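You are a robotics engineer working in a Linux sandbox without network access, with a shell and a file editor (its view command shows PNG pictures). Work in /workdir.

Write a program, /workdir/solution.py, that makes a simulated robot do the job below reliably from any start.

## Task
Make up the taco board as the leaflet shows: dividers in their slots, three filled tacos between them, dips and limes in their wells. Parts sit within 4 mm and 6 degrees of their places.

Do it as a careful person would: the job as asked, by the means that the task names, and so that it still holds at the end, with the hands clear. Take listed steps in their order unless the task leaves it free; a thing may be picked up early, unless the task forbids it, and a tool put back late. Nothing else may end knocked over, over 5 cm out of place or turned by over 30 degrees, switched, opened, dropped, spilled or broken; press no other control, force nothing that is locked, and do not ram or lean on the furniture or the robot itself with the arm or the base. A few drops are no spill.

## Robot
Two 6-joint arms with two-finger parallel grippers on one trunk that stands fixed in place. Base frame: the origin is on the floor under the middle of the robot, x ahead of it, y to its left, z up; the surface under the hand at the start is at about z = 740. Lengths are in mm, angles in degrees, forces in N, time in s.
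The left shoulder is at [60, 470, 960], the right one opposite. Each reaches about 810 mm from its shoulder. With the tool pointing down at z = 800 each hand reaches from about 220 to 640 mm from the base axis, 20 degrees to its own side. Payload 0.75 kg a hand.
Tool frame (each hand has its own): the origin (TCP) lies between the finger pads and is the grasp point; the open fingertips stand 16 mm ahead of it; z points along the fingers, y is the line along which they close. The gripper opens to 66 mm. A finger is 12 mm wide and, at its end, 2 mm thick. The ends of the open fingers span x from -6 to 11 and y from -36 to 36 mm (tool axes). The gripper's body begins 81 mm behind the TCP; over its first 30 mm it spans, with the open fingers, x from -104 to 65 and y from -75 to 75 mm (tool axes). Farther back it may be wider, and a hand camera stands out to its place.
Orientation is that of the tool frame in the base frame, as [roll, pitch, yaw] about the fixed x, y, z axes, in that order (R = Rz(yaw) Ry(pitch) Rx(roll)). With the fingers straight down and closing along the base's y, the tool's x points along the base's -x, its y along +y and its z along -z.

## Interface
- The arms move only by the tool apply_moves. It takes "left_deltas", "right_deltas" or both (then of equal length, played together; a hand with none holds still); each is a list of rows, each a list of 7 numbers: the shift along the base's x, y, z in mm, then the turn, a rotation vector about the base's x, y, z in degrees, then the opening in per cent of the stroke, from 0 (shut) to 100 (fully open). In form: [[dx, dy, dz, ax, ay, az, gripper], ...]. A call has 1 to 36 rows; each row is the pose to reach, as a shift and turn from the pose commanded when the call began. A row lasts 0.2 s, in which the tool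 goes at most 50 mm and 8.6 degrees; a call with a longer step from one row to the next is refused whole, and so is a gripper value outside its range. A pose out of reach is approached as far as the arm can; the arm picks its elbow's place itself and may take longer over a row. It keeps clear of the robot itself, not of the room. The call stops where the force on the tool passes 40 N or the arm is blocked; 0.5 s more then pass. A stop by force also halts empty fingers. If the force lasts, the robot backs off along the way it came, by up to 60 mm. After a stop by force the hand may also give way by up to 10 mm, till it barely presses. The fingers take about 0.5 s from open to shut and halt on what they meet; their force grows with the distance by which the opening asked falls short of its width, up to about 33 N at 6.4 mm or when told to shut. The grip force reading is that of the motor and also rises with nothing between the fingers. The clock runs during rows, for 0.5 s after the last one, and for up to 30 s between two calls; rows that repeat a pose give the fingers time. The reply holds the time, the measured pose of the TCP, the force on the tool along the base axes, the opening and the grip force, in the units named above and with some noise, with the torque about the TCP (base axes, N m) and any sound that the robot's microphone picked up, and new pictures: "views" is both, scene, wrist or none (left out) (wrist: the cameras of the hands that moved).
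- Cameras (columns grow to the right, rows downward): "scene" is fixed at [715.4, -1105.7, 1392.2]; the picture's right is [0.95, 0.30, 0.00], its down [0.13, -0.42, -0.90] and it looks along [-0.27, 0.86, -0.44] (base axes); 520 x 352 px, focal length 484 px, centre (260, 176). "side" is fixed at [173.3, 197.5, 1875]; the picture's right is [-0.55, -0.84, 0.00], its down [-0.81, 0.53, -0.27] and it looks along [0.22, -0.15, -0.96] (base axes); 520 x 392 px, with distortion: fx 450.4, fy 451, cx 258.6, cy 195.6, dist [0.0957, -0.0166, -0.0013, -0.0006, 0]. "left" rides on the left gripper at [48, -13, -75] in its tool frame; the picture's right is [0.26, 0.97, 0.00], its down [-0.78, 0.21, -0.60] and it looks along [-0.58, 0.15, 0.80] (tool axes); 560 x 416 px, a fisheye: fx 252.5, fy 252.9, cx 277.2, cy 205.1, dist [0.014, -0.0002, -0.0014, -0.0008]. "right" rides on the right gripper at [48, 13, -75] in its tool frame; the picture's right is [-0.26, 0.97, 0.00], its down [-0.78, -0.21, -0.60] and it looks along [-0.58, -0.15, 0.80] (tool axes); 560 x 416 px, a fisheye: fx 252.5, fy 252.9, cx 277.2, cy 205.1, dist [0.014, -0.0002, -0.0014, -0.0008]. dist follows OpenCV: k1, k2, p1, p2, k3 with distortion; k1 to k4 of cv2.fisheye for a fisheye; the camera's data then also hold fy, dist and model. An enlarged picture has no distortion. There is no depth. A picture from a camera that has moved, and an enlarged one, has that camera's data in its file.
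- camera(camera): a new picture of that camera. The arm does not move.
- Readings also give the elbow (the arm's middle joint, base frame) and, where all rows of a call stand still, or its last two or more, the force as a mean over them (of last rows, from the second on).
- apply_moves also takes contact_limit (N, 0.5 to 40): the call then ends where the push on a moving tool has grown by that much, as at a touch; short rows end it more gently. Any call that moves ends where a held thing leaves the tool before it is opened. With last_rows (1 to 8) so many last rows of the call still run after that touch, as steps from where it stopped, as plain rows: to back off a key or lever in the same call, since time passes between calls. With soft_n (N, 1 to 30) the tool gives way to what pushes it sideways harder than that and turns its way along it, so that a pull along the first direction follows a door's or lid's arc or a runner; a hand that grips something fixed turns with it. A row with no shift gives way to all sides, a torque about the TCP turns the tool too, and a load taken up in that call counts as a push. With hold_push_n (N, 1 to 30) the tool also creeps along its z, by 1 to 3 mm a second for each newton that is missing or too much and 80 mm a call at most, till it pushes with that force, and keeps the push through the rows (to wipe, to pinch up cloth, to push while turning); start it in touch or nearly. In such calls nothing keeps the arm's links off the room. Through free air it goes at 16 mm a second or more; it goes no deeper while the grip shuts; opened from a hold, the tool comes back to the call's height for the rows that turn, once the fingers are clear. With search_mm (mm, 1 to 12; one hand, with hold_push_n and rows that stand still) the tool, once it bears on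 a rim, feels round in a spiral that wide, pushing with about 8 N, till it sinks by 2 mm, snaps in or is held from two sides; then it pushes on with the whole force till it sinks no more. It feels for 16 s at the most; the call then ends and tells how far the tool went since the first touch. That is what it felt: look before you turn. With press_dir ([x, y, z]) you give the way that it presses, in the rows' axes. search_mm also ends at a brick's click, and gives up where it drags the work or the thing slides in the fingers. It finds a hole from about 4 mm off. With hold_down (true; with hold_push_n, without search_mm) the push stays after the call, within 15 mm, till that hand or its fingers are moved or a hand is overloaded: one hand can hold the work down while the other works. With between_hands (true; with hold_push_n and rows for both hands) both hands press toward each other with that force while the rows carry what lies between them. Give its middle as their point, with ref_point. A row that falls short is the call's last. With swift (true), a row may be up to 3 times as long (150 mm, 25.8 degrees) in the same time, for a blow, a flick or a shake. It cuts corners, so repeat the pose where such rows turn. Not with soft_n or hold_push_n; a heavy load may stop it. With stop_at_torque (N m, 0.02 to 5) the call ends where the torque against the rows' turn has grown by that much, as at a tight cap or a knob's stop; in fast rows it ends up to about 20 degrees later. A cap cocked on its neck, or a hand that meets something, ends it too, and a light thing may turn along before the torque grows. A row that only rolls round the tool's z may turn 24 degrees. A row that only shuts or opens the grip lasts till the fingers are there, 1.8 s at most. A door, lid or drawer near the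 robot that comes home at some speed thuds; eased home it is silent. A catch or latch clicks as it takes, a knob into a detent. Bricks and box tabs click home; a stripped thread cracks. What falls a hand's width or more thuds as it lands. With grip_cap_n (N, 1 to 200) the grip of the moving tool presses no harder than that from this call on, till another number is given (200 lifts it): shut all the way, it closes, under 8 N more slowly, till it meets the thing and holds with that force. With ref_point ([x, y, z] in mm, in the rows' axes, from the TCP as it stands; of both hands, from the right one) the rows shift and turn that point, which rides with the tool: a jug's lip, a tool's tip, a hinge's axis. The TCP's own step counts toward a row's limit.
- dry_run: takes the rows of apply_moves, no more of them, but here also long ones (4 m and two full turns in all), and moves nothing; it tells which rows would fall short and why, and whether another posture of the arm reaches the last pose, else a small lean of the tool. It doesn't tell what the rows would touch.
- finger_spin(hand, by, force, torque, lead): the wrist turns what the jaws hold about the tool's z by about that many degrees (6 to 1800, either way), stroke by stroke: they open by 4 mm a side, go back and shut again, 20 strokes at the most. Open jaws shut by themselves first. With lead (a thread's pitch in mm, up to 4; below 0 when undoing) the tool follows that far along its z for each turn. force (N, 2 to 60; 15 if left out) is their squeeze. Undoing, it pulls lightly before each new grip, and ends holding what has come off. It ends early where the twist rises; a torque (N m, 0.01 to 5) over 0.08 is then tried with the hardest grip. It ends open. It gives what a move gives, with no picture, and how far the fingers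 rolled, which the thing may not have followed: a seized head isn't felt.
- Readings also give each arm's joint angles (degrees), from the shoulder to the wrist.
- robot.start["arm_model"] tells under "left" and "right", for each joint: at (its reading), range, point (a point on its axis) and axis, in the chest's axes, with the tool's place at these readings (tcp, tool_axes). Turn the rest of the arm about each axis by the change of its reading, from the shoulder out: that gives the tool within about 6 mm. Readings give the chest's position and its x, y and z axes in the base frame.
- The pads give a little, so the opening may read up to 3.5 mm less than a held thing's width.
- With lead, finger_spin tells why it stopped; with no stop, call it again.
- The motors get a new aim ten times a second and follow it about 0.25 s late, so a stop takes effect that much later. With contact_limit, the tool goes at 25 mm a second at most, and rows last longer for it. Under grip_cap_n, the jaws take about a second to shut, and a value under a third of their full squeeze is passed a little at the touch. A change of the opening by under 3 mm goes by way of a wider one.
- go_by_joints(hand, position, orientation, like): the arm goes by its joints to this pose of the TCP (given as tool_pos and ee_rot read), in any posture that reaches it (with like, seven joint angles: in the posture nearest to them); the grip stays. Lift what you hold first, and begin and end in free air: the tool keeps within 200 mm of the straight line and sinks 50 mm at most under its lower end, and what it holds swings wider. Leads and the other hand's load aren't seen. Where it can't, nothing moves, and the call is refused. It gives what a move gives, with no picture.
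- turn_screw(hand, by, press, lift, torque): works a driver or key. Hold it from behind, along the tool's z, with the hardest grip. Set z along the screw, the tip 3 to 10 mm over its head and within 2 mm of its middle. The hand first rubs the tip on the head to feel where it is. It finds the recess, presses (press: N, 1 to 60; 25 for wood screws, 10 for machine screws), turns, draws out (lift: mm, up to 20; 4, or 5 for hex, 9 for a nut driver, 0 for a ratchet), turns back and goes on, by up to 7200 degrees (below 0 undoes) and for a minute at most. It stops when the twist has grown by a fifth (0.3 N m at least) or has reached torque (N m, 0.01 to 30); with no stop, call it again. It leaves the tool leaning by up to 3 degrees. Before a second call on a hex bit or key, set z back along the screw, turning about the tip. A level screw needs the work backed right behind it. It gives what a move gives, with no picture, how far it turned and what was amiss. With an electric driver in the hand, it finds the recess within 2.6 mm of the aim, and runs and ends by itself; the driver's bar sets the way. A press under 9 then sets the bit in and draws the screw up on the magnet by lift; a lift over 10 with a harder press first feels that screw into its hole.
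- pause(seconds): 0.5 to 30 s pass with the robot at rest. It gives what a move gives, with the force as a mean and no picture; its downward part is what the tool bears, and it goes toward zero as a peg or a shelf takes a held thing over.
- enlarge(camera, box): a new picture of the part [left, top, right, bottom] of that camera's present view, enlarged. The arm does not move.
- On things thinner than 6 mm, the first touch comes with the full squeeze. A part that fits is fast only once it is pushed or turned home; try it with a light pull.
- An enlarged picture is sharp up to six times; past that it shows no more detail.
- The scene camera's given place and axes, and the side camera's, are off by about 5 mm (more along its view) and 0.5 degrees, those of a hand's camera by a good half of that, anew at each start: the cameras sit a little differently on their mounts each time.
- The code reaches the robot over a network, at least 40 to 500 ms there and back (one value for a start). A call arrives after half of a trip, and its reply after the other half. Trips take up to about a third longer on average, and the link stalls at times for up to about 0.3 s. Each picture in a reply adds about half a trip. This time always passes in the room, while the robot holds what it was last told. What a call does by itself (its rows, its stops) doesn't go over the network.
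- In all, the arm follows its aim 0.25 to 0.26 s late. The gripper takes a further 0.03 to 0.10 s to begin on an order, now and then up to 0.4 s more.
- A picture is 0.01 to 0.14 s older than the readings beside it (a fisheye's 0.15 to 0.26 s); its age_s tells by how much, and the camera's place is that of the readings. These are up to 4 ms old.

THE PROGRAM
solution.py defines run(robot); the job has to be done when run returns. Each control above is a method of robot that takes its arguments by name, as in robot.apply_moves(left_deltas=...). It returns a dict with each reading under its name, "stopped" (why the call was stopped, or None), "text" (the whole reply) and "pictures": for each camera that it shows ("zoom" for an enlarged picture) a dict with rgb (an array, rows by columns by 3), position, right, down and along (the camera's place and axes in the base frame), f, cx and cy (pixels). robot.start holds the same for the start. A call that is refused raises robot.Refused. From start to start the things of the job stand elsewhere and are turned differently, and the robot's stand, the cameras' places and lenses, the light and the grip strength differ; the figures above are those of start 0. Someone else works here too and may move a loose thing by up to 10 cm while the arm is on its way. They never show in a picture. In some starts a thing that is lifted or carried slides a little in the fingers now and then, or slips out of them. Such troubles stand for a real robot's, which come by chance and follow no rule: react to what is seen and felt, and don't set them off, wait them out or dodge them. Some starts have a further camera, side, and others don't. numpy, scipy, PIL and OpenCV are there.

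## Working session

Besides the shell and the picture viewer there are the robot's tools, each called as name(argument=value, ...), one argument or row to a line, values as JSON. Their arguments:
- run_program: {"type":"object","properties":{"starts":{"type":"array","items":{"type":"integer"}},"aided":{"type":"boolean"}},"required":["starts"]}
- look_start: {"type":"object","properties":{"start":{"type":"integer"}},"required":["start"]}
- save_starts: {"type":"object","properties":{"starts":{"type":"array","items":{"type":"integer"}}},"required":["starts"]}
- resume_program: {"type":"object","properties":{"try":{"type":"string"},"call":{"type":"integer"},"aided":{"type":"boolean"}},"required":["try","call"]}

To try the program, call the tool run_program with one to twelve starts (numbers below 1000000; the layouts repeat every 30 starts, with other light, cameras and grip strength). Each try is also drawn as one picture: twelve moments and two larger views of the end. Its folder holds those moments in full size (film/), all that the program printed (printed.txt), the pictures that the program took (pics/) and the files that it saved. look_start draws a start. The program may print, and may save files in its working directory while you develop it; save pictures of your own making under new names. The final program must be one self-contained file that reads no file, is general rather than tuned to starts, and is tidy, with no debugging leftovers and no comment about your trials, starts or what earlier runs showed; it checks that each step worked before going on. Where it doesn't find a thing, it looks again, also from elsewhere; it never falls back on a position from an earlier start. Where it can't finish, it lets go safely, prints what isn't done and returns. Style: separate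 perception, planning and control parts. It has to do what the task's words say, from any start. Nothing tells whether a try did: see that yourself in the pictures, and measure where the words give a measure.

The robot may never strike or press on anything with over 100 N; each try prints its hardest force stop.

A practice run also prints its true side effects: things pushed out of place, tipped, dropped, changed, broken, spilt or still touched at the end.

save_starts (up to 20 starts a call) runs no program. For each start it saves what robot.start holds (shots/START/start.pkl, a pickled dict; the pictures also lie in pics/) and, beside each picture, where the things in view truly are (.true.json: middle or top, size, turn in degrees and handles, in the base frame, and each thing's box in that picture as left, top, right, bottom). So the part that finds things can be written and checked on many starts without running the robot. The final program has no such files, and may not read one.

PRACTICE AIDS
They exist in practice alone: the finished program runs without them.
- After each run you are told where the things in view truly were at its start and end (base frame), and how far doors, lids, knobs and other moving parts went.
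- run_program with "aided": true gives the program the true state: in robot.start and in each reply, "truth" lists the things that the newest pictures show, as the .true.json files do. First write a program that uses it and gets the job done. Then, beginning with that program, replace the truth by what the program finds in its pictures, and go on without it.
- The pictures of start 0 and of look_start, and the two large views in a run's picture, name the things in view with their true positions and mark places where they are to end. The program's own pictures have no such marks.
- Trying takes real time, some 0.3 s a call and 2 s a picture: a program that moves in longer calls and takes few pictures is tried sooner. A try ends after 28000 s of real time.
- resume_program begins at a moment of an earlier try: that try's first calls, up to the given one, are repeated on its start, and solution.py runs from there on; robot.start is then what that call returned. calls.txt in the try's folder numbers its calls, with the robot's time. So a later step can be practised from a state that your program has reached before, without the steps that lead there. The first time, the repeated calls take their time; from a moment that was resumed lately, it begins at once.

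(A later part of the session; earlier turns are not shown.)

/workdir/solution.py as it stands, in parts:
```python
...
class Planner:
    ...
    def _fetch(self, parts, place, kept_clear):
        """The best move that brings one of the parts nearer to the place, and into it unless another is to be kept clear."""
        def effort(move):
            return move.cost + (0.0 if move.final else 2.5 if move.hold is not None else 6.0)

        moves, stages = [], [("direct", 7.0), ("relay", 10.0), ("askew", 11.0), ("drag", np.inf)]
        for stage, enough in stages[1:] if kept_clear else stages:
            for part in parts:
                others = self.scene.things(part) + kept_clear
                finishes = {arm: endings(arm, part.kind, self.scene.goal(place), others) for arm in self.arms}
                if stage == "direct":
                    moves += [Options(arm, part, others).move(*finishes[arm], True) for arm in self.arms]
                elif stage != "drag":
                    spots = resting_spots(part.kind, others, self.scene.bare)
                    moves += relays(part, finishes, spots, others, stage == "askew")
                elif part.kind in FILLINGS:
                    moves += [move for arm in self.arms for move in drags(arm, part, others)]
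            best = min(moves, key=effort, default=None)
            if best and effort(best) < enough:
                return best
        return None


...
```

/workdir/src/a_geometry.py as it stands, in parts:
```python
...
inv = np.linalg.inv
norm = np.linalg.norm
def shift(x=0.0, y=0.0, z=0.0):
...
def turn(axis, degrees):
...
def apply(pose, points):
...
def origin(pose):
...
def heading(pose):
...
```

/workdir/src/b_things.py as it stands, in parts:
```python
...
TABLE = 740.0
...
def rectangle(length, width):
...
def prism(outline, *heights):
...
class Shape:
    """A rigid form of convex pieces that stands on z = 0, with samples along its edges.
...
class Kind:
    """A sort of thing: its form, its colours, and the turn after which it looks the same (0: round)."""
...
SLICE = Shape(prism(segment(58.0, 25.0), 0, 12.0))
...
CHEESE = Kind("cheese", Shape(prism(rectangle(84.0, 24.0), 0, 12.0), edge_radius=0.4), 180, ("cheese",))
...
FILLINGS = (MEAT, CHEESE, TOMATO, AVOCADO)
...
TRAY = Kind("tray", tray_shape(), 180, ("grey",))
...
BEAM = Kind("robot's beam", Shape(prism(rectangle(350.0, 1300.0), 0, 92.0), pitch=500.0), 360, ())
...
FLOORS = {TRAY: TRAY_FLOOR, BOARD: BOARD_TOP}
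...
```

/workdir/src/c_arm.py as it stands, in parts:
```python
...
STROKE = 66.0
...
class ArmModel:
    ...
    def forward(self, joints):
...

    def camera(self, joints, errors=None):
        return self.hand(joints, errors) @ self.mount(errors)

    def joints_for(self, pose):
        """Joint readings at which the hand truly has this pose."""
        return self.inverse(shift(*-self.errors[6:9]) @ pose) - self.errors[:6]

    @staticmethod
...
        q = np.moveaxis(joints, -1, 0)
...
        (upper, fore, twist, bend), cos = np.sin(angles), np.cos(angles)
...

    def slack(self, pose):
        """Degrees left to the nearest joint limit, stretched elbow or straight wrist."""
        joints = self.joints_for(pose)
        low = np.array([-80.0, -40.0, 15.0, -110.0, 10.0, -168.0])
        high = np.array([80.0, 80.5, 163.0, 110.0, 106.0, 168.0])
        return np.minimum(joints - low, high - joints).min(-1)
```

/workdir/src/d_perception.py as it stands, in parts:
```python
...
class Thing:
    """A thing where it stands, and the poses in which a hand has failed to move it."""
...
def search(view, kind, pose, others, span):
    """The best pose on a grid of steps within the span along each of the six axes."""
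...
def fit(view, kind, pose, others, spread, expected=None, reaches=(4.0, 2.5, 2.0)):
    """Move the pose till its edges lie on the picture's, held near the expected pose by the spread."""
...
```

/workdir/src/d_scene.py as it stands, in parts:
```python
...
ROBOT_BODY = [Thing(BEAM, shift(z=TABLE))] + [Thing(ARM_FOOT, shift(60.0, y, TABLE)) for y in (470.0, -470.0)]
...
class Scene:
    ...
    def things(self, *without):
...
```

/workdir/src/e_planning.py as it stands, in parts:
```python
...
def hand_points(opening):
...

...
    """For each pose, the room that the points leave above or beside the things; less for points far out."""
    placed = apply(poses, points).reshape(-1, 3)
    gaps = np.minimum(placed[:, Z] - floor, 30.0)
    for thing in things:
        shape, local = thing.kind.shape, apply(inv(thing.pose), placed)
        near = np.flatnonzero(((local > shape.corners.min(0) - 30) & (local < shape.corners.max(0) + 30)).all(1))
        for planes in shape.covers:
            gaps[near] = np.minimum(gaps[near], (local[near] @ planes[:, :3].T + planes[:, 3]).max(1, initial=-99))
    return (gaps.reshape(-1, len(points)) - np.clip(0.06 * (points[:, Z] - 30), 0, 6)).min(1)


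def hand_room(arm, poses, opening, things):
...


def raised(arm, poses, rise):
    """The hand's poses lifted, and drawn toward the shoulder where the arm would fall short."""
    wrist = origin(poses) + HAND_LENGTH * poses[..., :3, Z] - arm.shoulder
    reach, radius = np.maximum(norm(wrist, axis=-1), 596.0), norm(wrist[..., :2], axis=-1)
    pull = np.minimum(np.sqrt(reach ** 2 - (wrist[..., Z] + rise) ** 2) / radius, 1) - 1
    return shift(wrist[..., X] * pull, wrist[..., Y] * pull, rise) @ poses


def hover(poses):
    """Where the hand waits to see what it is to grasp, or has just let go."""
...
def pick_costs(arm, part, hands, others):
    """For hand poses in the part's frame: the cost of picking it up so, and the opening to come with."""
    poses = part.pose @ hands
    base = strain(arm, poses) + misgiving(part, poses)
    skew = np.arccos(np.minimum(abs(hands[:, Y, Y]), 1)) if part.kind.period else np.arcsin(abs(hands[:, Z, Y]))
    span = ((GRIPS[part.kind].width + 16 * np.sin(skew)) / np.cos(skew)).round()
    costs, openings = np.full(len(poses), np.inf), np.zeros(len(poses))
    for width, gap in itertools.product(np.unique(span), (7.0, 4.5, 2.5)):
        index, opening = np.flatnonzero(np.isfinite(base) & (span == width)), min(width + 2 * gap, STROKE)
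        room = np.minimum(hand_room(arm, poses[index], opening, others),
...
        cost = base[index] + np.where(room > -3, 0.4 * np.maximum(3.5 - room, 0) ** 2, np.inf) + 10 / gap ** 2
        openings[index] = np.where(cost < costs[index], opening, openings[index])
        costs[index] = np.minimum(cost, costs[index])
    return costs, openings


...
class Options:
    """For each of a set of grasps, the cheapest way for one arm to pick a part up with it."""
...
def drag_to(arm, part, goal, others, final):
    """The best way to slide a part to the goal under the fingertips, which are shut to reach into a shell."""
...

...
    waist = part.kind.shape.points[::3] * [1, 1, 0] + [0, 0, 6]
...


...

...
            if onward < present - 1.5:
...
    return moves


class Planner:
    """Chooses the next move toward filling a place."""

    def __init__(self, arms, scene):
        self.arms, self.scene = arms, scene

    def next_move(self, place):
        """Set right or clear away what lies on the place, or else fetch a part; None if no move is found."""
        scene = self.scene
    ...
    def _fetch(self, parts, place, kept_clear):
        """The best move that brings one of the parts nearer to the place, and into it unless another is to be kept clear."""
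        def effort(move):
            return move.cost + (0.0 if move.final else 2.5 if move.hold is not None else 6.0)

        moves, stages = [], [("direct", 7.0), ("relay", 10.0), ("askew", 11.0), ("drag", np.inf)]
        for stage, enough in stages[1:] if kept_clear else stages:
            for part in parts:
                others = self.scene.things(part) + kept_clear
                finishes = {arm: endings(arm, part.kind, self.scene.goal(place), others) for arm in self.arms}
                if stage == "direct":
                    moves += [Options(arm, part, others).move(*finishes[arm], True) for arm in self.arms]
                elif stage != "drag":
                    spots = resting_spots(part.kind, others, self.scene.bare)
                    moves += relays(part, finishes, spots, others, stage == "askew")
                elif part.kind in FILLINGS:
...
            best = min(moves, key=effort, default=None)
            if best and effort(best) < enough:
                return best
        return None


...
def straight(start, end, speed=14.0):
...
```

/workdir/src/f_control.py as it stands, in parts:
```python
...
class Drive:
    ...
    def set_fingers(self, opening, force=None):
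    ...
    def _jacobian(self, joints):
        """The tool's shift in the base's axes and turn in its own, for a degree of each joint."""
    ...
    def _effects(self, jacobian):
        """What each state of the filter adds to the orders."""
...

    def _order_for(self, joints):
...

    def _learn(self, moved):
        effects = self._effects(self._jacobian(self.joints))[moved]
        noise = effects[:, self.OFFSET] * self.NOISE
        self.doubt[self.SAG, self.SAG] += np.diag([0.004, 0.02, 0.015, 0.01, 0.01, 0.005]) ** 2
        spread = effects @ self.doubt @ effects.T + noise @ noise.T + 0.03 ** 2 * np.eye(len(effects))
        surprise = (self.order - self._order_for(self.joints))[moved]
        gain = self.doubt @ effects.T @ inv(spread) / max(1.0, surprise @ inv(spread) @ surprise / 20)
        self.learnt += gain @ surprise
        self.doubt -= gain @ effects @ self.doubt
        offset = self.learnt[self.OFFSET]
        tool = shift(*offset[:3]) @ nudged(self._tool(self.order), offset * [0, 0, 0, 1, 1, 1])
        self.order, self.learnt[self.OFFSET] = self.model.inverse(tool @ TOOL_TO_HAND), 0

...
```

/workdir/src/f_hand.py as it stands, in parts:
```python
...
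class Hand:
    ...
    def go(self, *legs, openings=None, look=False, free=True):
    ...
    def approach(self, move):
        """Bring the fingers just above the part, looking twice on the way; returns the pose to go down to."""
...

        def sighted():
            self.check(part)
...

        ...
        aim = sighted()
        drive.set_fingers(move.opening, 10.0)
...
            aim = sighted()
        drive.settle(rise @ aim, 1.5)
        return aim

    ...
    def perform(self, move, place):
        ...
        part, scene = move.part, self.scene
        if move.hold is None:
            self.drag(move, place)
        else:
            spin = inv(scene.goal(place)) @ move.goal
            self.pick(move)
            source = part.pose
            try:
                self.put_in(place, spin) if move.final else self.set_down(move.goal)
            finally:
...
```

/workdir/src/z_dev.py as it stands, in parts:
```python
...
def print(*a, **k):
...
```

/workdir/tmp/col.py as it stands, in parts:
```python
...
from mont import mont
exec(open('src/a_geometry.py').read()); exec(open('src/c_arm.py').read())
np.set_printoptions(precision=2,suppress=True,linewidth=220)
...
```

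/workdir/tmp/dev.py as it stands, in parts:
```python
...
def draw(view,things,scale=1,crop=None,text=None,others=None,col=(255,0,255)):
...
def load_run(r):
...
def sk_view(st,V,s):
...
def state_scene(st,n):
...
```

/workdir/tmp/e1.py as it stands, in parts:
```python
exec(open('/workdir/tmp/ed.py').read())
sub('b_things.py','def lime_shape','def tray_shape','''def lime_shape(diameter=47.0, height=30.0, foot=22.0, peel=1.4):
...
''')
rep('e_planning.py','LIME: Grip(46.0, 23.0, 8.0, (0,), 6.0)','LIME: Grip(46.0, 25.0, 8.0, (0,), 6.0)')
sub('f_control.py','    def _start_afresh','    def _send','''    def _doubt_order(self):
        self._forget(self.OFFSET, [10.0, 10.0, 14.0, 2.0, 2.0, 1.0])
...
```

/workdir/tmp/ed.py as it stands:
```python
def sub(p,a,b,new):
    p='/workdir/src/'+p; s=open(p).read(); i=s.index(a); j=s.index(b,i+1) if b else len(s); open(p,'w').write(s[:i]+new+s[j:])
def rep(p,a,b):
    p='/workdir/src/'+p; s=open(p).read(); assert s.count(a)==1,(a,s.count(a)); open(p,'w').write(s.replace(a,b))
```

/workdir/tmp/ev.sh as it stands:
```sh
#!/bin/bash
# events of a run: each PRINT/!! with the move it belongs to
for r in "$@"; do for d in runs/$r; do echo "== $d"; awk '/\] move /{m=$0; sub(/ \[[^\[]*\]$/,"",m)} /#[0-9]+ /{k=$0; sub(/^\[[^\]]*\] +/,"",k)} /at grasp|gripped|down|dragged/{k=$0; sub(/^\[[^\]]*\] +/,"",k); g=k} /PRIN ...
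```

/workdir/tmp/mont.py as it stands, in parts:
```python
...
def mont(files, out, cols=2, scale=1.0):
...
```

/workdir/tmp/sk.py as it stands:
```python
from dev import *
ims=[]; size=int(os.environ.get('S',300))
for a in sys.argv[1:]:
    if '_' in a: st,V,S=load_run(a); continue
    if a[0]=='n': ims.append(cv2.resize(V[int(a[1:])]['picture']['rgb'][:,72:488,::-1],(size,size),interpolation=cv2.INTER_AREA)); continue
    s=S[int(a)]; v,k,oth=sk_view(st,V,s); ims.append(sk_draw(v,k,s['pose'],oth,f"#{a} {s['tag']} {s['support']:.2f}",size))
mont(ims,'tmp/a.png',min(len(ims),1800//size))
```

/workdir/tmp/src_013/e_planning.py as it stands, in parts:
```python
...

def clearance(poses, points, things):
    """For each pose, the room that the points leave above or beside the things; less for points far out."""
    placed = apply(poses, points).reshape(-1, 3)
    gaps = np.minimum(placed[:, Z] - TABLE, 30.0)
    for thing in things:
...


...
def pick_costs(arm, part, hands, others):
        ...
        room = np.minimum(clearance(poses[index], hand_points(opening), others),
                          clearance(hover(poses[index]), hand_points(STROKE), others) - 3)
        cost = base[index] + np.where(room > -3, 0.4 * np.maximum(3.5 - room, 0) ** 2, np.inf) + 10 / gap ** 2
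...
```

```bash
cd /workdir && export OMP_NUM_THREADS=1 && cat > tmp/e2.py <<'E'
exec(open('/workdir/tmp/ed.py').read())
rep('c_arm.py','''    def slack(self, pose):''','''    @staticmethod
    def sag(joints):
        """How far the arm's weight turns each joint beyond its order."""
        q = np.moveaxis(joints, -1, 0)
        angles = np.radians([q[1], q[1] + q[2], q[3], q[4]])
        (upper, fore, twist, bend), cos = np.sin(angles), np.cos(angles)
        return np.stack([0 * upper, 0.1 + 1.05 * upper + 0.66 * fore, 0.39 * fore - 0.02, -0.64 * fore * twist * bend,
                         0.31 * (cos[1] * bend + fore * cos[2] * cos[3]), 0 * upper], -1)

    def slack(self, pose):''')
sub('f_control.py','    def _order_for','    def _learn','''    def _order_for(self, joints):
        play = [0.14, 0.76 + 0.57 * np.sin(np.radians(joints[1])), 0.35, 0.08, 0.15, 0.13]
        return joints - self.model.sag(joints) + self.sense * play + self._effects(self._jacobian(joints)) @ self.learnt

''')
sub('e_planning.py','def hand_room','def raised','''def hand_room(arm, poses, opening, things):
    """The hand's clearance as it truly stands, and from the robot's body as the robot reckons it from its orders."""
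    joints, points = arm.joints_for(poses), hand_points(opening)
    orders = arm.forward(joints - arm.sag(joints))
    return np.minimum(clearance(poses, points, things), clearance(orders, points, ROBOT_BODY, floor=0.0) - 7)


''')
rep('e_planning.py','def clearance(poses, points, things):','def clearance(poses, points, things, floor=TABLE):')
rep('e_planning.py','placed[:, Z] - TABLE, 30.0','placed[:, Z] - floor, 30.0')
rep('e_planning.py','clearance(hover(poses[index]), hand_points(STROKE), others) - 3)','hand_room(arm, hover(poses[index]), STROKE, others) - 3)')
sub('e_planning.py','def drags','class Planner','''def slides(part, bearings, others):
    """Poses to which a part can slide in a straight line, no nearer to other things or to the robot; farthest first."""
    waist = part.kind.shape.points[::3] * [1, 1, 0] + [0, 0, 6]
    for bearing in bearings:
        poses = shift(*np.outer(turn(Z, bearing)[:2, X], np.arange(0, 301, 10))) @ part.pose
        room = clearance(poses, waist, [thing for thing in others if thing.kind is not BEAM])
        free = (room >= min(room[0] - 1, 5)) & (origin(poses)[:, X] > min(origin(part.pose)[X] - 3, 260))
        yield from poses[np.minimum.accumulate(free)][:1:-3]


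def drags(arms, part, others):
    """Drags after which a part can be picked up better than now, at once or after one more away from the robot."""
    def pick_cost(pose):
        return min(Options(arm, Thing(part.kind, pose), others).costs.min() for arm in arms)

    nearest = min((thing for thing in others if thing.kind in FLOORS), key=lambda thing: norm(thing.middle - part.middle))
    bearings = np.append(np.arange(0, 360, 30), heading(nearest.pose) + np.arange(0, 360, 90))
    moves, present = [], pick_cost(part.pose)
    for end in slides(part, bearings, others):
        move = min((drag_to(arm, part, end, others, False) for arm in arms), key=lambda move: move.cost)
        if move.cost < 8:
            further = list(slides(Thing(part.kind, end), [0], others))[-3:]
            onward = min([pick_cost(end)] + [pick_cost(pose) + 3 for pose in further[:1]])
            if onward < present - 1.5:
                moves.append(replace(move, cost=move.cost + onward + norm(origin(end) - origin(part.pose)) / 80))
    return moves


''')
rep('e_planning.py','moves += [move for arm in self.arms for move in drags(arm, part, others)]','moves += drags(self.arms, part, others)')
rep('f_hand.py','''        if move.hold is None:
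            drive.set_fingers(move.opening, 10.0)
            self.go(straight(drive.pose, rise @ aim))
        else:
            self.go(straight(drive.pose, rise @ aim), openings=[move.opening], look=True)
            aim = sighted()
''','''        drive.set_fingers(move.opening, 10.0)
        self.go(straight(drive.pose, rise @ aim), look=move.hold is not None)
        if move.hold is not None:
            aim = sighted()
''')
E
python3 tmp/e2.py; cat > tmp/q2.py <<'E'
from dev import *
def desc(m): return f"{m.part.kind.name} {m.arm.side} {'final' if m.final else 'drag' if m.hold is None else 'relay'} {m.cost:.1f} op{m.opening} {origin(m.part.pose).round()} -> {origin(m.goal).round()} {Rotation.from_matrix(m.grasp[:3,:3]).as_euler('ZXY',True).round()}"
if __name__=='__main__':
  for a in sys.argv[1:]:
    if '_' in a: st,V,S=load_run(a); print(a); continue
    n=min(st['states'],key=lambda k:abs(k-int(a))); arms,sc=state_scene(st,n); P=Planner(arms,sc); pl=[p for p in sc.places if p not in sc.placed][0]
    for t in sc.loose: t.failures=[]
    for k in range(5):
        t0=time.time(); m=P.next_move(pl)
        if m is None: print(' ',n,'None',round(time.time()-t0)); break
        print(' ',n,desc(m),round(time.time()-t0),flush=True); m.part.pose=m.goal
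        if m.final: break
E
python3 tmp/q2.py 016_start57 192 208 016_start91 154 223 251 252
```

```text
016_start57
  192 None 12
  208 cheese right relay 25.2 op46.0 [ 202. -309.  740.] -> [406.  24. 764.] [145.  -8. -41.] 10
  208 cheese left final 1.7 op38.0 [406.  24. 764.] -> [448. 112. 786.] [180.   0.   0.] 0
016_start91
  154 cheese left final 3.8 op38.0 [215.  18. 740.] -> [422. 265. 787.] [180.   0. -16.] 1
  223 tomato slice left relay 3.9 op36.0 [236. 267. 740.] -> [472. 448. 744.] [180.  -8.   0.] 4
  223 tomato slice left final 1.2 op39.0 [472. 448. 744.] -> [422. 265. 799.] [-0.  0.  0.] 0
  250 tomato slice right drag 6.7 op8.0 [ 197. -258.  740.] -> [ 197. -468.  740.] [120.   0.  32.] 7
  250 tomato slice right drag 2.0 op8.0 [ 197. -468.  740.] -> [ 257. -468.  740.] [135.   0.  32.] 9
  250 tomato slice right relay 2.5 op39.0 [ 257. -468.  740.] -> [ 292. -102.  744.] [180.   0.  16.] 1
  250 tomato slice left final 1.4 op39.0 [ 292. -102.  744.] -> [418. 128. 798.] [ -0.   0. -16.] 0
  252 tomato slice right drag 6.7 op8.0 [ 192. -251.  740.] -> [ 192. -461.  740.] [120.   0.  32.] 7
  252 tomato slice right drag 2.3 op8.0 [ 192. -461.  740.] -> [ 270. -506.  740.] [90.  0. 32.] 10
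  252 tomato slice right relay 2.2 op39.0 [ 270. -506.  740.] -> [369.  39. 764.] [180.   0.  -8.] 1
  252 tomato slice left final 1.0 op39.0 [369.  39. 764.] -> [418. 128. 798.] [-0.  0. -8.] 0
```

```bash
cd /workdir && export OMP_NUM_THREADS=1 && cat > tmp/q3.py <<'E'
from q2 import *
st,V,S=load_run('016_start57'); arms,sc=state_scene(st,192)
for t in sc.things():
    if origin(t.pose)[Y]<200: print(t.kind.name,origin(t.pose).round(),heading(t.pose).round(1),end=' | ')
part=[t for t in sc.loose if t.kind is CHEESE][0]; oth=sc.things(part); print()
for end in slides(part,[88,90,92,268,270,272],oth):
    m=min((drag_to(a,part,end,oth,False) for a in arms),key=lambda m:m.cost); print(origin(end).round()[:2],round(m.cost,1),len(list(slides(Thing(CHEESE,end),[0],oth))),end=' | ')
E
python3 tmp/q3.py
```

```text
board [416. 148. 740.] -3.8 | tray [ 400. -178.  740.] -0.7 | leaflet [692. 172. 740.] 1.1 | row of bins [ 590. -428.  740.] -1.3 | robot's beam [  0.   0. 740.] 0.0 | arm's foot [  60. -470.  740.] 0.0 | lime [ 224. -382.  740.] 0.0 | lime [ 472. -296.  744.] 0.0 | cheese [ 199. -170.  740.] 90.6 | avocado slice [ 395. -197.  744.] -90.6 | tomato slice [240.  76. 740.] -14.6 | tomato slice [ 372. -368.  740.] 90.7 | cream dip [ 671. -122.  740.] 0.0 | salsa dip [ 667. -230.  740.] -0.0 | divider [449. 145. 755.] -3.7 | divider [445.  78. 755.] -4.3 | shell [453. 180. 764.] -3.7 | shell [448. 112. 764.] -3.7 | meat [451. 180. 768.] -3.8 | meat [447. 113. 767.] -4.0 | cheese [451. 179. 787.] -3.7 | 
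[206.  20.] 0.4 0 | [205. -10.] 0.4 0 | [204. -40.] 0.4 0 | [203. -70.] 0.4 0 | [ 202. -100.] 0.4 0 | [ 201. -130.] 0.4 0 | [199.  40.] 0.7 0 | [199.  10.] 0.6 0 | [199. -20.] 0.6 0 | [199. -50.] 0.6 0 | [199. -80.] 0.6 0 | [ 199. -110.] 0.4 0 | [ 199. -140.] 0.4 0 | [196. -90.] 0.6 0 | [ 197. -120.] 0.6 0 | [ 198. -150.] 0.4 0 | [ 196. -250.] 0.5 0 | [ 197. -220.] 0.3 0 | [ 198. -190.] 0.3 0 | [ 199. -310.] 0.3 0 | [ 199. -280.] 0.3 0 | [ 199. -250.] 0.3 0 | [ 199. -220.] 0.3 0 | [ 199. -190.] 0.3 0 | [ 204. -310.] 0.3 0 | [ 203. -280.] 0.3 0 | [ 202. -250.] 0.3 0 | [ 201. -220.] 0.3 0 | [ 200. -190.] 0.3 0 | 
```

```bash
cd /workdir && export OMP_NUM_THREADS=1 && cat > tmp/e3.py <<'E'
exec(open('/workdir/tmp/ed.py').read())
sub('e_planning.py','def slides','def drags','''def slides(part, bearings, others):
    """Poses to which a part can slide in a line, farthest first; straight away from the robot, it may push fillings."""
    waist = part.kind.shape.points[::3] * [1, 1, 0] + [0, 0, 6]
    for bearing in bearings:
        poses = shift(*np.outer(turn(Z, bearing)[:2, X], np.arange(0, 301 if bearing else 61, 10))) @ part.pose
        room = clearance(poses, waist, [thing for thing in others
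                                        if thing.kind is not BEAM and (bearing or thing.kind not in FILLINGS)])
        x, y, _ = origin(poses).T
        free = (room >= min(room[0] - 1, 5)) & (x > min(x[0] - 3, 260)) & (abs(y) < max(abs(y[0]) + 10, 500))
        yield from poses[np.minimum.accumulate(free)][:1:-3]


''')
rep('e_planning.py','''            further = list(slides(Thing(part.kind, end), [0], others))[-3:]
            onward = min([pick_cost(end)] + [pick_cost(pose) + 3 for pose in further[:1]])
''','''            onward = min(pick_cost(end), pick_cost(next(slides(Thing(part.kind, end), [0], others), end)) + 3)
''')
E
python3 tmp/e3.py; python3 tmp/q2.py 016_start57 192 208 016_start91 252; W=200 N=40 tmp/ev.sh 016_start34 016_start37 | cut -c1-200
```

```text
016_start57
  192 cheese right drag 6.4 op8.0 [ 199. -170.  740.] -> [201.  30. 740.] [-90.   0.  24.] 16
  192 cheese left drag 1.6 op8.0 [201.  30. 740.] -> [261.  30. 740.] [-105.    0.   24.] 12
  192 cheese left final 1.6 op38.0 [261.  30. 740.] -> [448. 112. 786.] [180.   0.   0.] 0
  208 cheese right relay 25.2 op46.0 [ 202. -309.  740.] -> [406.  24. 764.] [145.  -8. -41.] 13
  208 cheese left final 1.7 op38.0 [406.  24. 764.] -> [448. 112. 786.] [180.   0.   0.] 0
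016_start91
  252 tomato slice right drag 8.0 op8.0 [ 192. -251.  740.] -> [ 192. -491.  740.] [120.   0.  32.] 7
  252 tomato slice right drag 2.7 op8.0 [ 192. -491.  740.] -> [ 252. -491.  740.] [105.   0.  32.] 5
  252 tomato slice right relay 3.3 op39.0 [ 252. -491.  740.] -> [ 292. -102.  744.] [180.   0.  24.] 1
  252 tomato slice left final 1.4 op39.0 [ 292. -102.  744.] -> [418. 128. 798.] [ -0.   0. -16.] 0
== runs/016_start34
[35 161s] move divider left final 0.27 32.0 [407.2 501.6 744. ] [540.8 284.1 753.8] [-0. 0. 0.]
 [86 278s] the divider does not go down into its place. <PRINT Looking again: the divider does not go down into its place.>
[176 569s] move meat left drag 16.09 8.0 [666.4 67.6 740. ] [646.4 67.6 740. ] [-105. 0. -46.]
 [183 606s] the meat is not where it was expected. <#108 locate meat [0.2 1.7 -0. -0. -0. 0.5] 0.31 0.21 0.77>
[190 643s] move meat left relay 14.87 56.0 [644.8 65.3 740. ] [508.9 103.5 764. ] [-145. 8. -41.]
 [191 664s] the meat is not where it was expected. <#111 locate meat [1.8 -2.6 0.2 -0. 0. -1.9] 0.27 0.25 0.77>
[191 664s] move meat left drag 17.07 8.0 [669. 66.3 740. ] [699. 118.2 740. ] [-135. 0. -46.]
 [198 704s] the meat is not where it was expected. <#113 locate meat [-7.6 7.6 0.1 0. -0. 2.3] 0.17 -0.16 1.0>
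[206 748s] move meat left final 2.31 39.0 [512.6 101.3 764. ] [542.1 249.9 766.9] [180. 0. -8.]
 [214 773s] no meat is in sight and in reach. <#128 locate meat [-0.6 1.1 -0.2 -0. -0. 0.2] 0.62 0.43 1.0>
 [227 838s] no meat is in sight and in reach. <#128 locate meat [-0.6 1.1 -0.2 -0. -0. 0.2] 0.62 0.43 1.0>
 [240 902s] no meat is in sight and in reach. <#128 locate meat [-0.6 1.1 -0.2 -0. -0. 0.2] 0.62 0.43 1.0>
 [253 970s] no meat is in sight and in reach. <#128 locate meat [-0.6 1.1 -0.2 -0. -0. 0.2] 0.62 0.43 1.0>
 [266 1040s] no meat is in sight and in reach. <#128 locate meat [-0.6 1.1 -0.2 -0. -0. 0.2] 0.62 0.43 1.0>
 [279 1103s] no meat is in sight and in reach. <#128 locate meat [-0.6 1.1 -0.2 -0. -0. 0.2] 0.62 0.43 1.0>
 [292 1171s] no meat is in sight and in reach. <#128 locate meat [-0.6 1.1 -0.2 -0. -0. 0.2] 0.62 0.43 1.0>
 [305 1241s] no meat is in sight and in reach. <#128 locate meat [-0.6 1.1 -0.2 -0. -0. 0.2] 0.62 0.43 1.0>
 [318 1306s] no meat is in sight and in reach. <#128 locate meat [-0.6 1.1 -0.2 -0. -0. 0.2] 0.62 0.43 1.0>
 [331 1376s] no meat is in sight and in reach. <#128 locate meat [-0.6 1.1 -0.2 -0. -0. 0.2] 0.62 0.43 1.0>
 [347 1465s] Not in place: meat, cheese, cheese, cheese, tomato slice, avocado slice, tomato slice, lime, lime, salsa dip, cream dip. <#158 locate meat [0.5 0. 0. -0. -0. 0.3] 0.57 0.14 1.0>
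 [347 1465s] end; wall 2204.28 cpu 351.29 <#158 locate meat [0.5 0. 0. -0. -0. 0.3] 0.57 0.14 1.0>
== runs/016_start37
[171 583s] move meat right relay 4.43 41.0 [624. -244.9 740. ] [319. 66.1 764. ] [0. -8. -8.]
 [173 593s] the meat is not where it was expected. <#108 locate meat [12.5 8.9 0.1 -0. -0. 3.1] 0.08 -0.05 0.81>
[229 780s] move tomato slice right relay 4.7 56.0 [279.1 -157.9 744. ] [318.8 52.8 764. ] [-145. 0. -8.]
 [236 811s] the tomato slice slipped out of the fingers. <gripped 24.6 [-2. -1.3 -1.5]>
[238 820s] move tomato slice right relay 3.42 39.0 [288.3 -153.4 744. ] [318.8 52.8 764. ] [180. 0. -8.]
 [243 836s] the fingers missed the tomato slice. <at grasp [1.4 1.8 9.8] [0.6 -0.5 -0. ]>
[243 836s] move tomato slice right relay 2.34 39.0 [291.5 -146.9 744. ] [329.5 -19.5 764. ] [-0. 0. 8.]
 [249 860s] the fingers missed the tomato slice. <at grasp [1.3 1.3 8.9] [-0.3 0.5 -0.2]>
[249 860s] move tomato slice right relay 3.78 39.0 [289.6 -144.7 744. ] [331.5 88.5 764. ] [180. 0. -30.]
 [254 881s] the fingers missed the tomato slice. <at grasp [3.3 3.3 11.5] [0.6 -0.9 -1.1]>
[254 881s] move tomato slice right relay 4.99 30.0 [295.8 -141.6 744. ] [341.2 -31.7 764. ] [180. 0. 16.]
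 [258 895s] the fingers missed the tomato slice. <at grasp [-0.8 1.9 8.8] [0.3 0.1 0.4]>
[258 895s] move tomato slice right relay 6.83 30.0 [293.4 -140.7 744. ] [342.8 52.3 764. ] [-0. 0. -16.]
 [260 907s] the tomato slice is not where it was expected. <#173 locate tomato slice [-1. -0.1 0. 0. -0. 0.3] 0.42 0.03 0.94>
[263 922s] move tomato slice right relay 3.97 30.0 [293.9 -140.7 744. ] [342.8 52.3 764. ] [180. 0. -24.]
 [267 936s] the fingers missed the tomato slice. <at grasp [2.4 4.3 11.4] [1.1 -0.9 -0.6]>
[267 936s] move tomato slice right relay 4.83 56.0 [298. -137.4 744. ] [318.8 52.8 764. ] [-145. 0. -8.]
 [272 955s] the fingers missed the tomato slice. <at grasp [1.9 1.2 10. ] [0.2 -0.9 0. ]>
[272 955s] move tomato slice right relay 5.25 46.0 [270.9 -430.2 740. ] [341.2 -31.7 764. ] [162. 8. 0.]
 [273 962s] the tomato slice has shifted. <#180 locate tomato slice [-0.7 9.4 0.1 -0. -0. -8.6] 0.59 0.85 1.0>
[282 992s] move avocado slice right relay 1.93 39.0 [285.4 -232. 744. ] [330.8 52.5 764. ] [-0. 0. -8.]
 [283 1000s] the avocado slice is not where it was expected. <#185 locate avocado slice [-8.3 -4.4 0. -0. -0. 3.4] 0.09 -0.16 1.0>
[313 1096s] move tomato slice left final 0.16 0.0 [439.8 9.2 797.6] [437.7 8.8 798.6] [-45. 0. -8.]
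 [322 1128s] Not in place: tomato slice, lime, lime, salsa dip, cream dip. <#267 locate tomato slice [-0.3 0.3 -0. -0. -0. 0.2] 0.71 0.87 1.0>
 [322 1128s] end; wall 1488.81 cpu 74.1 <#267 locate tomato slice [-0.3 0.3 -0. -0. -0. 0.2] 0.71 0.87 1.0>
```

```bash
cd /workdir && export OMP_NUM_THREADS=1 && sed -i 's/301 if bearing else 61/391 if bearing else 61/' src/e_planning.py && awk '/^\[35 /,/^\[97 /' runs/016_start34/log.txt | grep -v settle | sed 's/  */ /g' | cut -c1-130 | grep -v -E 'board' | head -32; python3 tmp/q2.py 016_start34 176 214; python3 - <<'E'
exec(open('/workdir/tmp/dev.py').read())
st,V,S=load_run('016_start34'); arms,sc=state_scene(st,176)
for t in sc.things():
    if origin(t.pose)[Y]<300 and t not in sc.placed.values(): print(t.kind.name,origin(t.pose).round()[:2],heading(t.pose).round(),end=' | ')
print(len(sc.bare)); print([(t['name'][:9],t['centre'],t['yaw']) for t in V[176]['truth'] if 'meat' in t['name']])
E
S=300 python3 tmp/sk.py 016_start34 107 108 111 112 113 n191 016_start37 161 162 163 166 168 172
```

```text
[35 161s] seat 0.66 [57.4 51.7 46.4]
[35 161s] #8 locate divider [ 0.2 0.1 -0.1 -0. 0. -0.4] 0.67 0.33 0.64
[35 161s] RESULT divider [ 0.6 -0.1 0.3 -0.5]
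[35 161s] move divider left final 0.27 32.0 [407.2 501.6 744. ] [540.8 284.1 753.8] [-0. 0. 0.] [ 0. 0. 22.]
[36 165s] #9 locate divider [-0.5 -1.6 -0.2 0. -0. 0. ] 0.8 0.58 1.0
[37 168s] #10 locate divider [ 0.2 -0. -0.1 -0. 0. -0.1] 0.83 0.51 1.0
[39 172s] at grasp [-0.5 0.3 -0.1] [-0.2 0. 0. ]
[40 174s] gripped 17.1 [-0.8 1.6 -0.5]
[41 180s] carried [ 0.4 -0.9 1.3] 17.1
[41 180s] #11 held divider [-0.1 0.1 -0.3 -0.1 0.2 -0. ] 0.68 0.29 0.6
[42 183s] #13 held divider [ 0. -0.1 0. -0.1 -0. -0.1] 0.74 0.35 0.6
[42 183s] above [-0.3 0.4 -0.7] [-0.2 -0.1 -0.1] drop 0.0
[43 185s] down [ 2.8 -0.6 5.5] [-0.2 -0.6 -0. ]
[44 187s] #15 held-slid divider [ 1.9 0.2 0.8 0.2 -3.6 0.5] 0.61 0.3 0.61
[45 190s] above [0.3 0.4 0.9] [ 0.1 -0. 0.1] drop 0.0
[46 192s] down [-0.1 -0.2 4.2] [-0. 0.1 0. ]
[47 194s] #17 held divider [ 1.3 0.2 0.3 0.1 -0.2 1.2] 0.47 0.22 0.63
[47 194s] (slid [-1.2 0. 2.6 0.8 -1.9 0.9] 0.55
[50 199s] above [ 1.1 -0.9 1.8] [-0.1 -0.3 0.1] drop 0.0
[51 201s] down [ 0.8 -0.6 3.6] [-0.2 -0.4 0.2]
[52 204s] #19 held divider [ 0.4 0.1 0. 0.1 -0.2 0.3] 0.48 0.25 0.64
[53 205s] above [-0.2 0.7 -0.3] [-0. -0.3 0. ] drop 0.0
[54 207s] down [1.4 1.1 4. ] [ 0. -0.1 0.4]
[55 210s] #21 held divider [-0.1 0.1 0.1 0.2 -0.3 0.1] 0.47 0.23 0.64
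[57 213s] above [-0.3 -0.7 0.1] [ 0.1 -0.2 0.1] drop 0.0
[58 215s] down [-0.1 0.2 3.2] [ 0. -0.1 0.3]
[59 218s] #23 held-slid divider [-1.4 -0.1 -2.3 0.4 -0.2 0.1] 0.53 0.24 0.63
[60 219s] above [ 0.3 -0.1 0.4] [0.1 0. 0.3] drop 0.0
[61 221s] down [1.5 0.2 4.7] [-0.1 -0.2 0.5]
[62 224s] #25 held-slid divider [ 0.1 -0.2 0.6 -0. -4.9 -1. ] 0.77 0.32 0.58
[63 226s] above [-0.1 0.2 0.9] [ 0.2 -0.2 -0.2] drop 0.0
[64 228s] down [ 0.6 -1.3 5.6] [-0.2 -0.4 -0.1]
016_start34
  176 meat left relay 24.9 op56.0 [666.  68. 740.] -> [509. 103. 764.] [-145.   -8.  -46.] 7
  176 meat left final 2.3 op39.0 [509. 103. 764.] -> [542. 250. 767.] [180.   0.  -8.] 0
  214 None 6
board [509. 215.] 1.0 | tray [ 503. -125.] 0.0 | leaflet [783. 273.] 3.0 | row of bins [ 697. -375.] 1.0 | robot's beam [0. 0.] 0.0 | arm's foot [  60. -470.] 0.0 | lime [ 422. -217.] 0.0 | meat [666.  68.] 91.0 | cheese [484. -26.] 1.0 | cheese [ 480. -136.] 0.0 | tomato slice [344. 144.] -78.0 | meat [ 599. -135.] -0.0 | tomato slice [ 384. -134.] 1.0 | cheese [485. -83.] 1.0 | lime [ 470. -286.] 0.0 | cream dip [ 736. -189.] -0.0 | avocado slice [383. -77.] 1.0 | salsa dip [ 568. -194.] 0.0 | 6
[('taco meat', [658.0, 62.0, 750.0], -179.0), ('taco meat', [538.0, 314.0, 777.0], 90.0), ('taco meat', [597.0, -140.0, 754.0], -90.0)]
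```

View /workdir/tmp/a.png

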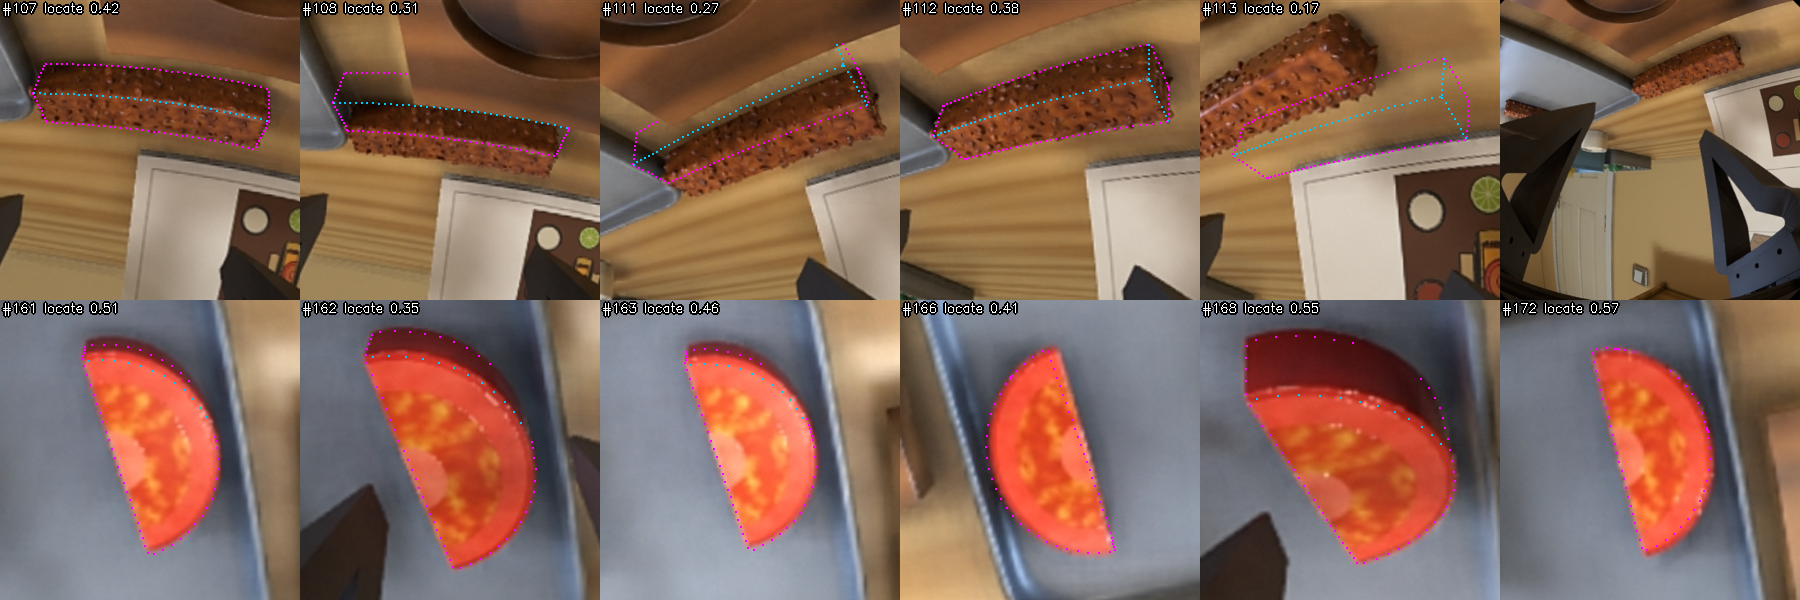

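```bash
cd /workdir && grep -n '391 if' src/e_planning.py | cut -c1-60; awk '/^\[83 /,/^\[98 /' runs/016_start34/log.txt | grep -v settle | sed 's/  */ /g' | cut -c1-130 | grep -v -E 'board' | head -22; grep -h ' down ' runs/016_*/log.txt | grep -v PRINT | sed 's/.*down \[//; s/\].*//' | awk '{print int($3+10.5)-10}' | sort -n | uniq -c | tr '\n' ';'
```

```text
259:        poses = shift(*np.outer(turn(Z, bearing)[:2, X],
[83 270s] carried [1.2 0.9 0.2] 17.0
[83 270s] #37 held divider [ 0.3 0. -0.1 0.1 -0.1 -0.3] 0.67 0.42 0.58
[83 270s] (slid [ 0.4 -0.3 3.2 0.1 -0.3 0.8] 0.77
[85 274s] opened 28.1 [-0.8 -0.7 -3.7]
[86 278s] PRINT Looking again: the divider does not go down into its place.
[86 278s] move divider left final 0.27 32.0 [405.2 559.2 744. ] [541.7 283.7 754.3] [-0. 0. 0.] [ 0. 0. 22.]
[87 282s] #38 locate divider [ 0.7 1.1 -0.3 0. 0. 0.9] 0.79 0.65 1.0
[88 284s] #39 locate divider [ 0. 0.1 -0.3 0. 0. -0.1] 0.81 0.52 1.0
[89 287s] at grasp [-0.5 0.7 0.3] [ 0. 0.1 -0.1]
[90 288s] gripped 16.8 [-0.7 0.4 -0.7]
[91 294s] carried [ 0.5 -0.6 2.1] 16.8
[91 294s] #40 held divider [-0.2 0. -0.4 0. 0.2 0.1] 0.66 0.32 0.6
[92 298s] #42 held divider [ 0.1 0.1 -0.2 -0.1 0. 0.1] 0.72 0.32 0.6
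[92 298s] above [-0.4 -0.4 -1.2] [-0.1 0.2 0.2] drop 0.0
[93 300s] down [-0.3 -0.2 -0.3] [-0.2 -0. 0.1]
[94 302s] opened 26.0 [-0.1 -0.3 -0. ]
[95 306s] seat 0.73 [38.7 44.7 50.3]
[95 306s] #45 locate divider [-0.4 -0.4 -0.1 -0. 0. 0.1] 0.73 0.4 0.64
[95 306s] RESULT divider [-0.2 -0.3 -0.1 0.1]
[95 306s] move divider left final 0.31 32.0 [404.8 619.7 744. ] [542.4 215.7 754.4] [-0. 0. 0.] [ 0. 0. 22.]
[96 311s] #46 locate divider [-0.2 0.6 -0.2 0. 0. -0.1] 0.88 0.57 1.0
[97 313s] #47 locate divider [-0.2 0. -0.4 0. 0. -0.1] 0.82 0.53 1.0
      2 -1;     28 0;     13 1;     12 2;     22 3;      4 4;      7 5;      3 6;      4 8;      1 9;
```

```bash
cd /workdir && export OMP_NUM_THREADS=1 && awk '/^\[229 /,/^\[259 /' runs/016_start37/log.txt | sed 's/  */ /g' | cut -c1-150 | grep -E 'move|settle|at grasp|gripped|opened|!!|PRINT' | head -26; python3 - <<'E'
exec(open('/workdir/tmp/dev.py').read())
st,V,S=load_run('016_start37'); ims=[]
for k in (161,166,172):
    v,kind,oth=sk_view(st,V,S[k]); tr=min((t for t in oth if t.kind is TRAY),key=lambda t:norm(t.middle-origin(S[k]['pose'])))
    print(origin(tr.pose),heading(tr.pose),apply(inv(tr.pose)@S[k]['pose'],SLICE.corners).max(0))
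    K=Kind('t',Shape(prism(rectangle(350,280),0,14),holes=[rectangle(340,270)],pitch=3),0,())
    ims.append(draw(v,[Thing(K,tr.pose)]))
mont(ims,'tmp/a.png',3)
E
```

```text
[229 780s] move tomato slice right relay 4.7 56.0 [ 279.1 -157.9 744. ] [318.8 52.8 764. ] [-145. 0. -8.] [-0.3 -0.2 4.4]
[232 792s] at grasp [-0.8 -1.3 -0.3] [-0.2 0.4 -0.1]
[233 798s] gripped 24.6 [-2. -1.3 -1.5]
[235 807s] opened 4.1 [-0.2 -0.1 -0.5]
[236 811s] PRINT Looking again: the tomato slice slipped out of the fingers.
[238 820s] move tomato slice right relay 3.42 39.0 [ 288.3 -153.4 744. ] [318.8 52.8 764. ] [180. 0. -8.] [-0.4 0. 4.4]
[241 830s] settle [ 1.7 -0.3 -1. ] [ 0.7 -0.3 0.6]
[242 832s] at grasp [1.4 1.8 9.8] [ 0.6 -0.5 -0. ]
[242 832s] opened 37.8 [0. 0. 0.]
[243 836s] PRINT Looking again: the fingers missed the tomato slice.
[243 836s] move tomato slice right relay 2.34 39.0 [ 291.5 -146.9 744. ] [329.5 -19.5 764. ] [-0. 0. 8.] [-0.4 0. 4.4]
[247 853s] settle [-1.1 0.3 -0.7] [ 0.1 -1. -0.5]
[248 855s] at grasp [1.3 1.3 8.9] [-0.3 0.5 -0.2]
[248 855s] opened 37.9 [0. 0. 0.]
[249 860s] PRINT Looking again: the fingers missed the tomato slice.
[249 860s] move tomato slice right relay 3.78 39.0 [ 289.6 -144.7 744. ] [331.5 88.5 764. ] [180. 0. -30.] [-1.5 0. 5.7]
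[253 877s] at grasp [ 3.3 3.3 11.5] [ 0.6 -0.9 -1.1]
[253 877s] opened 37.7 [0. 0. 0.]
[254 881s] PRINT Looking again: the fingers missed the tomato slice.
[254 881s] move tomato slice right relay 4.99 30.0 [ 295.8 -141.6 744. ] [341.2 -31.7 764. ] [180. 0. 16.] [ 0.8 -0. 4.8]
[257 891s] at grasp [-0.8 1.9 8.8] [0.3 0.1 0.4]
[257 891s] opened 28.8 [0. 0. 0.]
[258 895s] PRINT Looking again: the fingers missed the tomato slice.
[258 895s] move tomato slice right relay 6.83 30.0 [ 293.4 -140.7 744. ] [342.8 52.3 764. ] [ -0. 0. -16.] [0.8 0. 4.8]
[260 907s] PRINT Looking again: the tomato slice is not where it was expected.
[263 922s] move tomato slice right relay 3.97 30.0 [ 293.9 -140.7 744. ] [342.8 52.3 764. ] [180. 0. -24.] [-1.2 0. 5.3]
[ 405. -277.  740.] -0.6666666666666667 [-87.62 137.48  16.05]
[ 405. -277.  740.] -0.6666666666666667 [-87.   143.45  16.1 ]
[ 405. -277.  740.] -0.6666666666666667 [-84.06 147.53  16.08]
```

View /workdir/tmp/a.png

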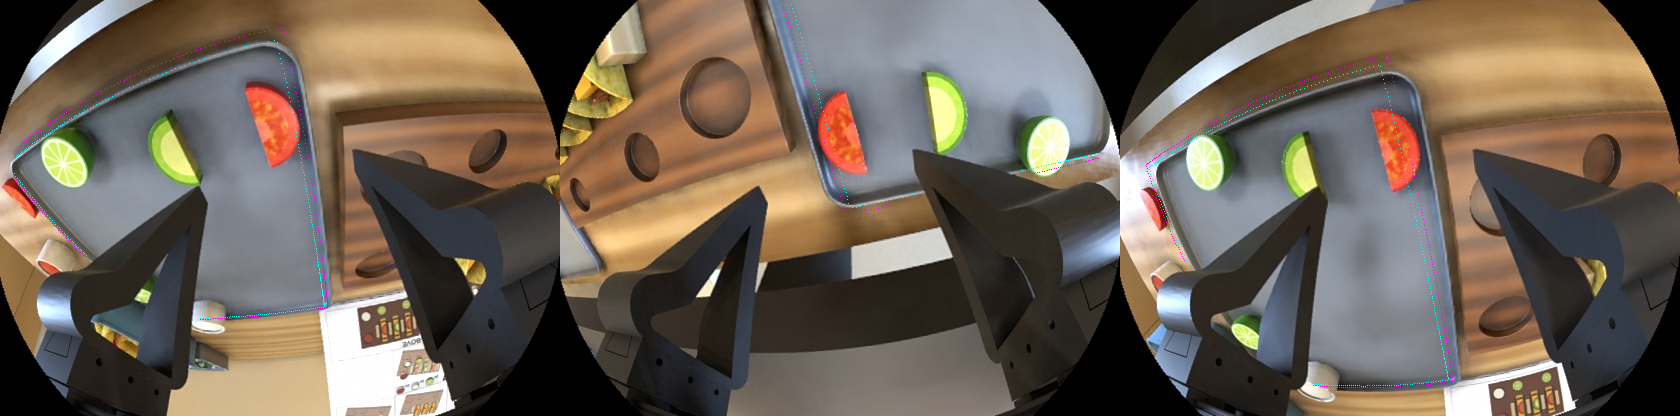

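```bash
cd /workdir && export OMP_NUM_THREADS=1 && cat > tmp/tray1.py <<'E'
from dev import *
C=[]
for r in ('32','33','37','39','42','49','90'):
    st,V,S=load_run('016_start'+r)
    for k,s in S.items():
        if s['tag']=='locate' and abs(origin(s['expected'])[Z]-744)<.5 and (k%3==0 or r=='37' and 158<k<176):
            v,kind,oth=sk_view(st,V,s); tr=min((t for t in oth if t.kind is TRAY),key=lambda t:norm(t.middle-origin(s['pose'])))
            C.append((r,k,v,tr,[t for t in oth if t is not tr]+[Thing(kind,s['pose'])],Thing(kind,s['pose'])))
print(len(C))
def go(K,c):
    r,k,v,tr,oth,p=c; s=search(v,K,tr.pose,oth,[12,12,0,0,0,4]); return fit(v,K,s,oth,[8,8,.3,.05,.05,3],tr.pose,(6,4,2.5))
for g in (-4,-2,0,2):
    print(g,[np.mean([go(replace(TRAY,shape=Shape(prism(rectangle(350+g,280+g),a,b),pitch=5.)),c).support for c in C[::3]]).round(2).item() for a,b in ((0,14),(9,14),(11,13),(12,16))])
K=replace(TRAY,shape=Shape(prism(rectangle(348,278),10,14),pitch=5.)); G={}
for c in C:
    m=go(K,c); p=c[5]; loc=apply(inv(m.pose)@p.pose,p.kind.shape.corners)
    G.setdefault((c[0],origin(c[3].pose)[Y]>100),[]).append(np.r_[origin(inv(m.pose)@p.pose)[:2]-origin(inv(c[3].pose)@p.pose)[:2],m.support,m.colour])
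    if c[0]=='37' and 158<c[1]<176: print(c[1],round(140-loc[:,1].max(),1),round(m.support,2),end=' | ')
print()
for g,a in G.items(): a=np.array(a); print(g[0],len(a),np.median(a,0),a.std(0)[:2],a.min(0)[2:])
E
python3 tmp/tray1.py
```

```text
116
-4 [0.61, 0.61, 0.59, 0.66]
-2 [0.65, 0.65, 0.61, 0.7]
0 [0.67, 0.67, 0.65, 0.72]
2 [0.69, 0.69, 0.67, 0.71]
159 9.2 0.5 | 160 8.9 0.5 | 161 8.0 0.57 | 162 7.8 0.52 | 163 8.0 0.55 | 164 7.1 0.63 | 165 7.2 0.73 | 166 7.1 0.76 | 167 8.2 0.5 | 168 8.2 0.34 | 169 8.3 0.51 | 170 7.9 0.62 | 171 8.0 0.61 | 172 8.2 0.65 | 173 8.1 0.8 | 174 8.3 0.45 | 175 8.2 0.34 | 
32 4 [-0.67 -2.62  0.73  0.77] [1.48 0.68] [0.52 0.43]
32 7 [-6.59  0.95  0.71  0.56] [3.41 5.96] [0.64 0.34]
33 5 [-6.1  -3.87  0.72  0.72] [2.05 1.3 ] [0.68 0.58]
33 19 [ 4.87 -0.08  0.69  0.82] [3.66 3.16] [0.41 0.37]
37 4 [ 1.97 -0.57  0.71  0.71] [1.68 3.21] [0.68 0.42]
37 21 [ -5.63 -11.04   0.55   0.67] [4.06 4.83] [0.24 0.38]
39 2 [-9.54 -5.77  0.57  0.42] [0.78 0.96] [0.56 0.31]
42 5 [-0.99 -2.    0.65  0.69] [2.15 3.99] [0.49 0.57]
42 16 [-3.66  0.68  0.6   0.65] [3.73 4.76] [0.44 0.32]
49 4 [ 1.76 -2.23  0.66  0.55] [1.68 1.4 ] [0.58 0.35]
49 13 [ 0.22 -6.07  0.71  0.64] [4.78 6.59] [0.4  0.42]
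90 4 [ 0.81 -1.86  0.7   0.71] [0.85 1.34] [0.66 0.63]
90 12 [-2.71 -1.48  0.64  0.59] [3.62 8.52] [ 0.46 -0.07]
```

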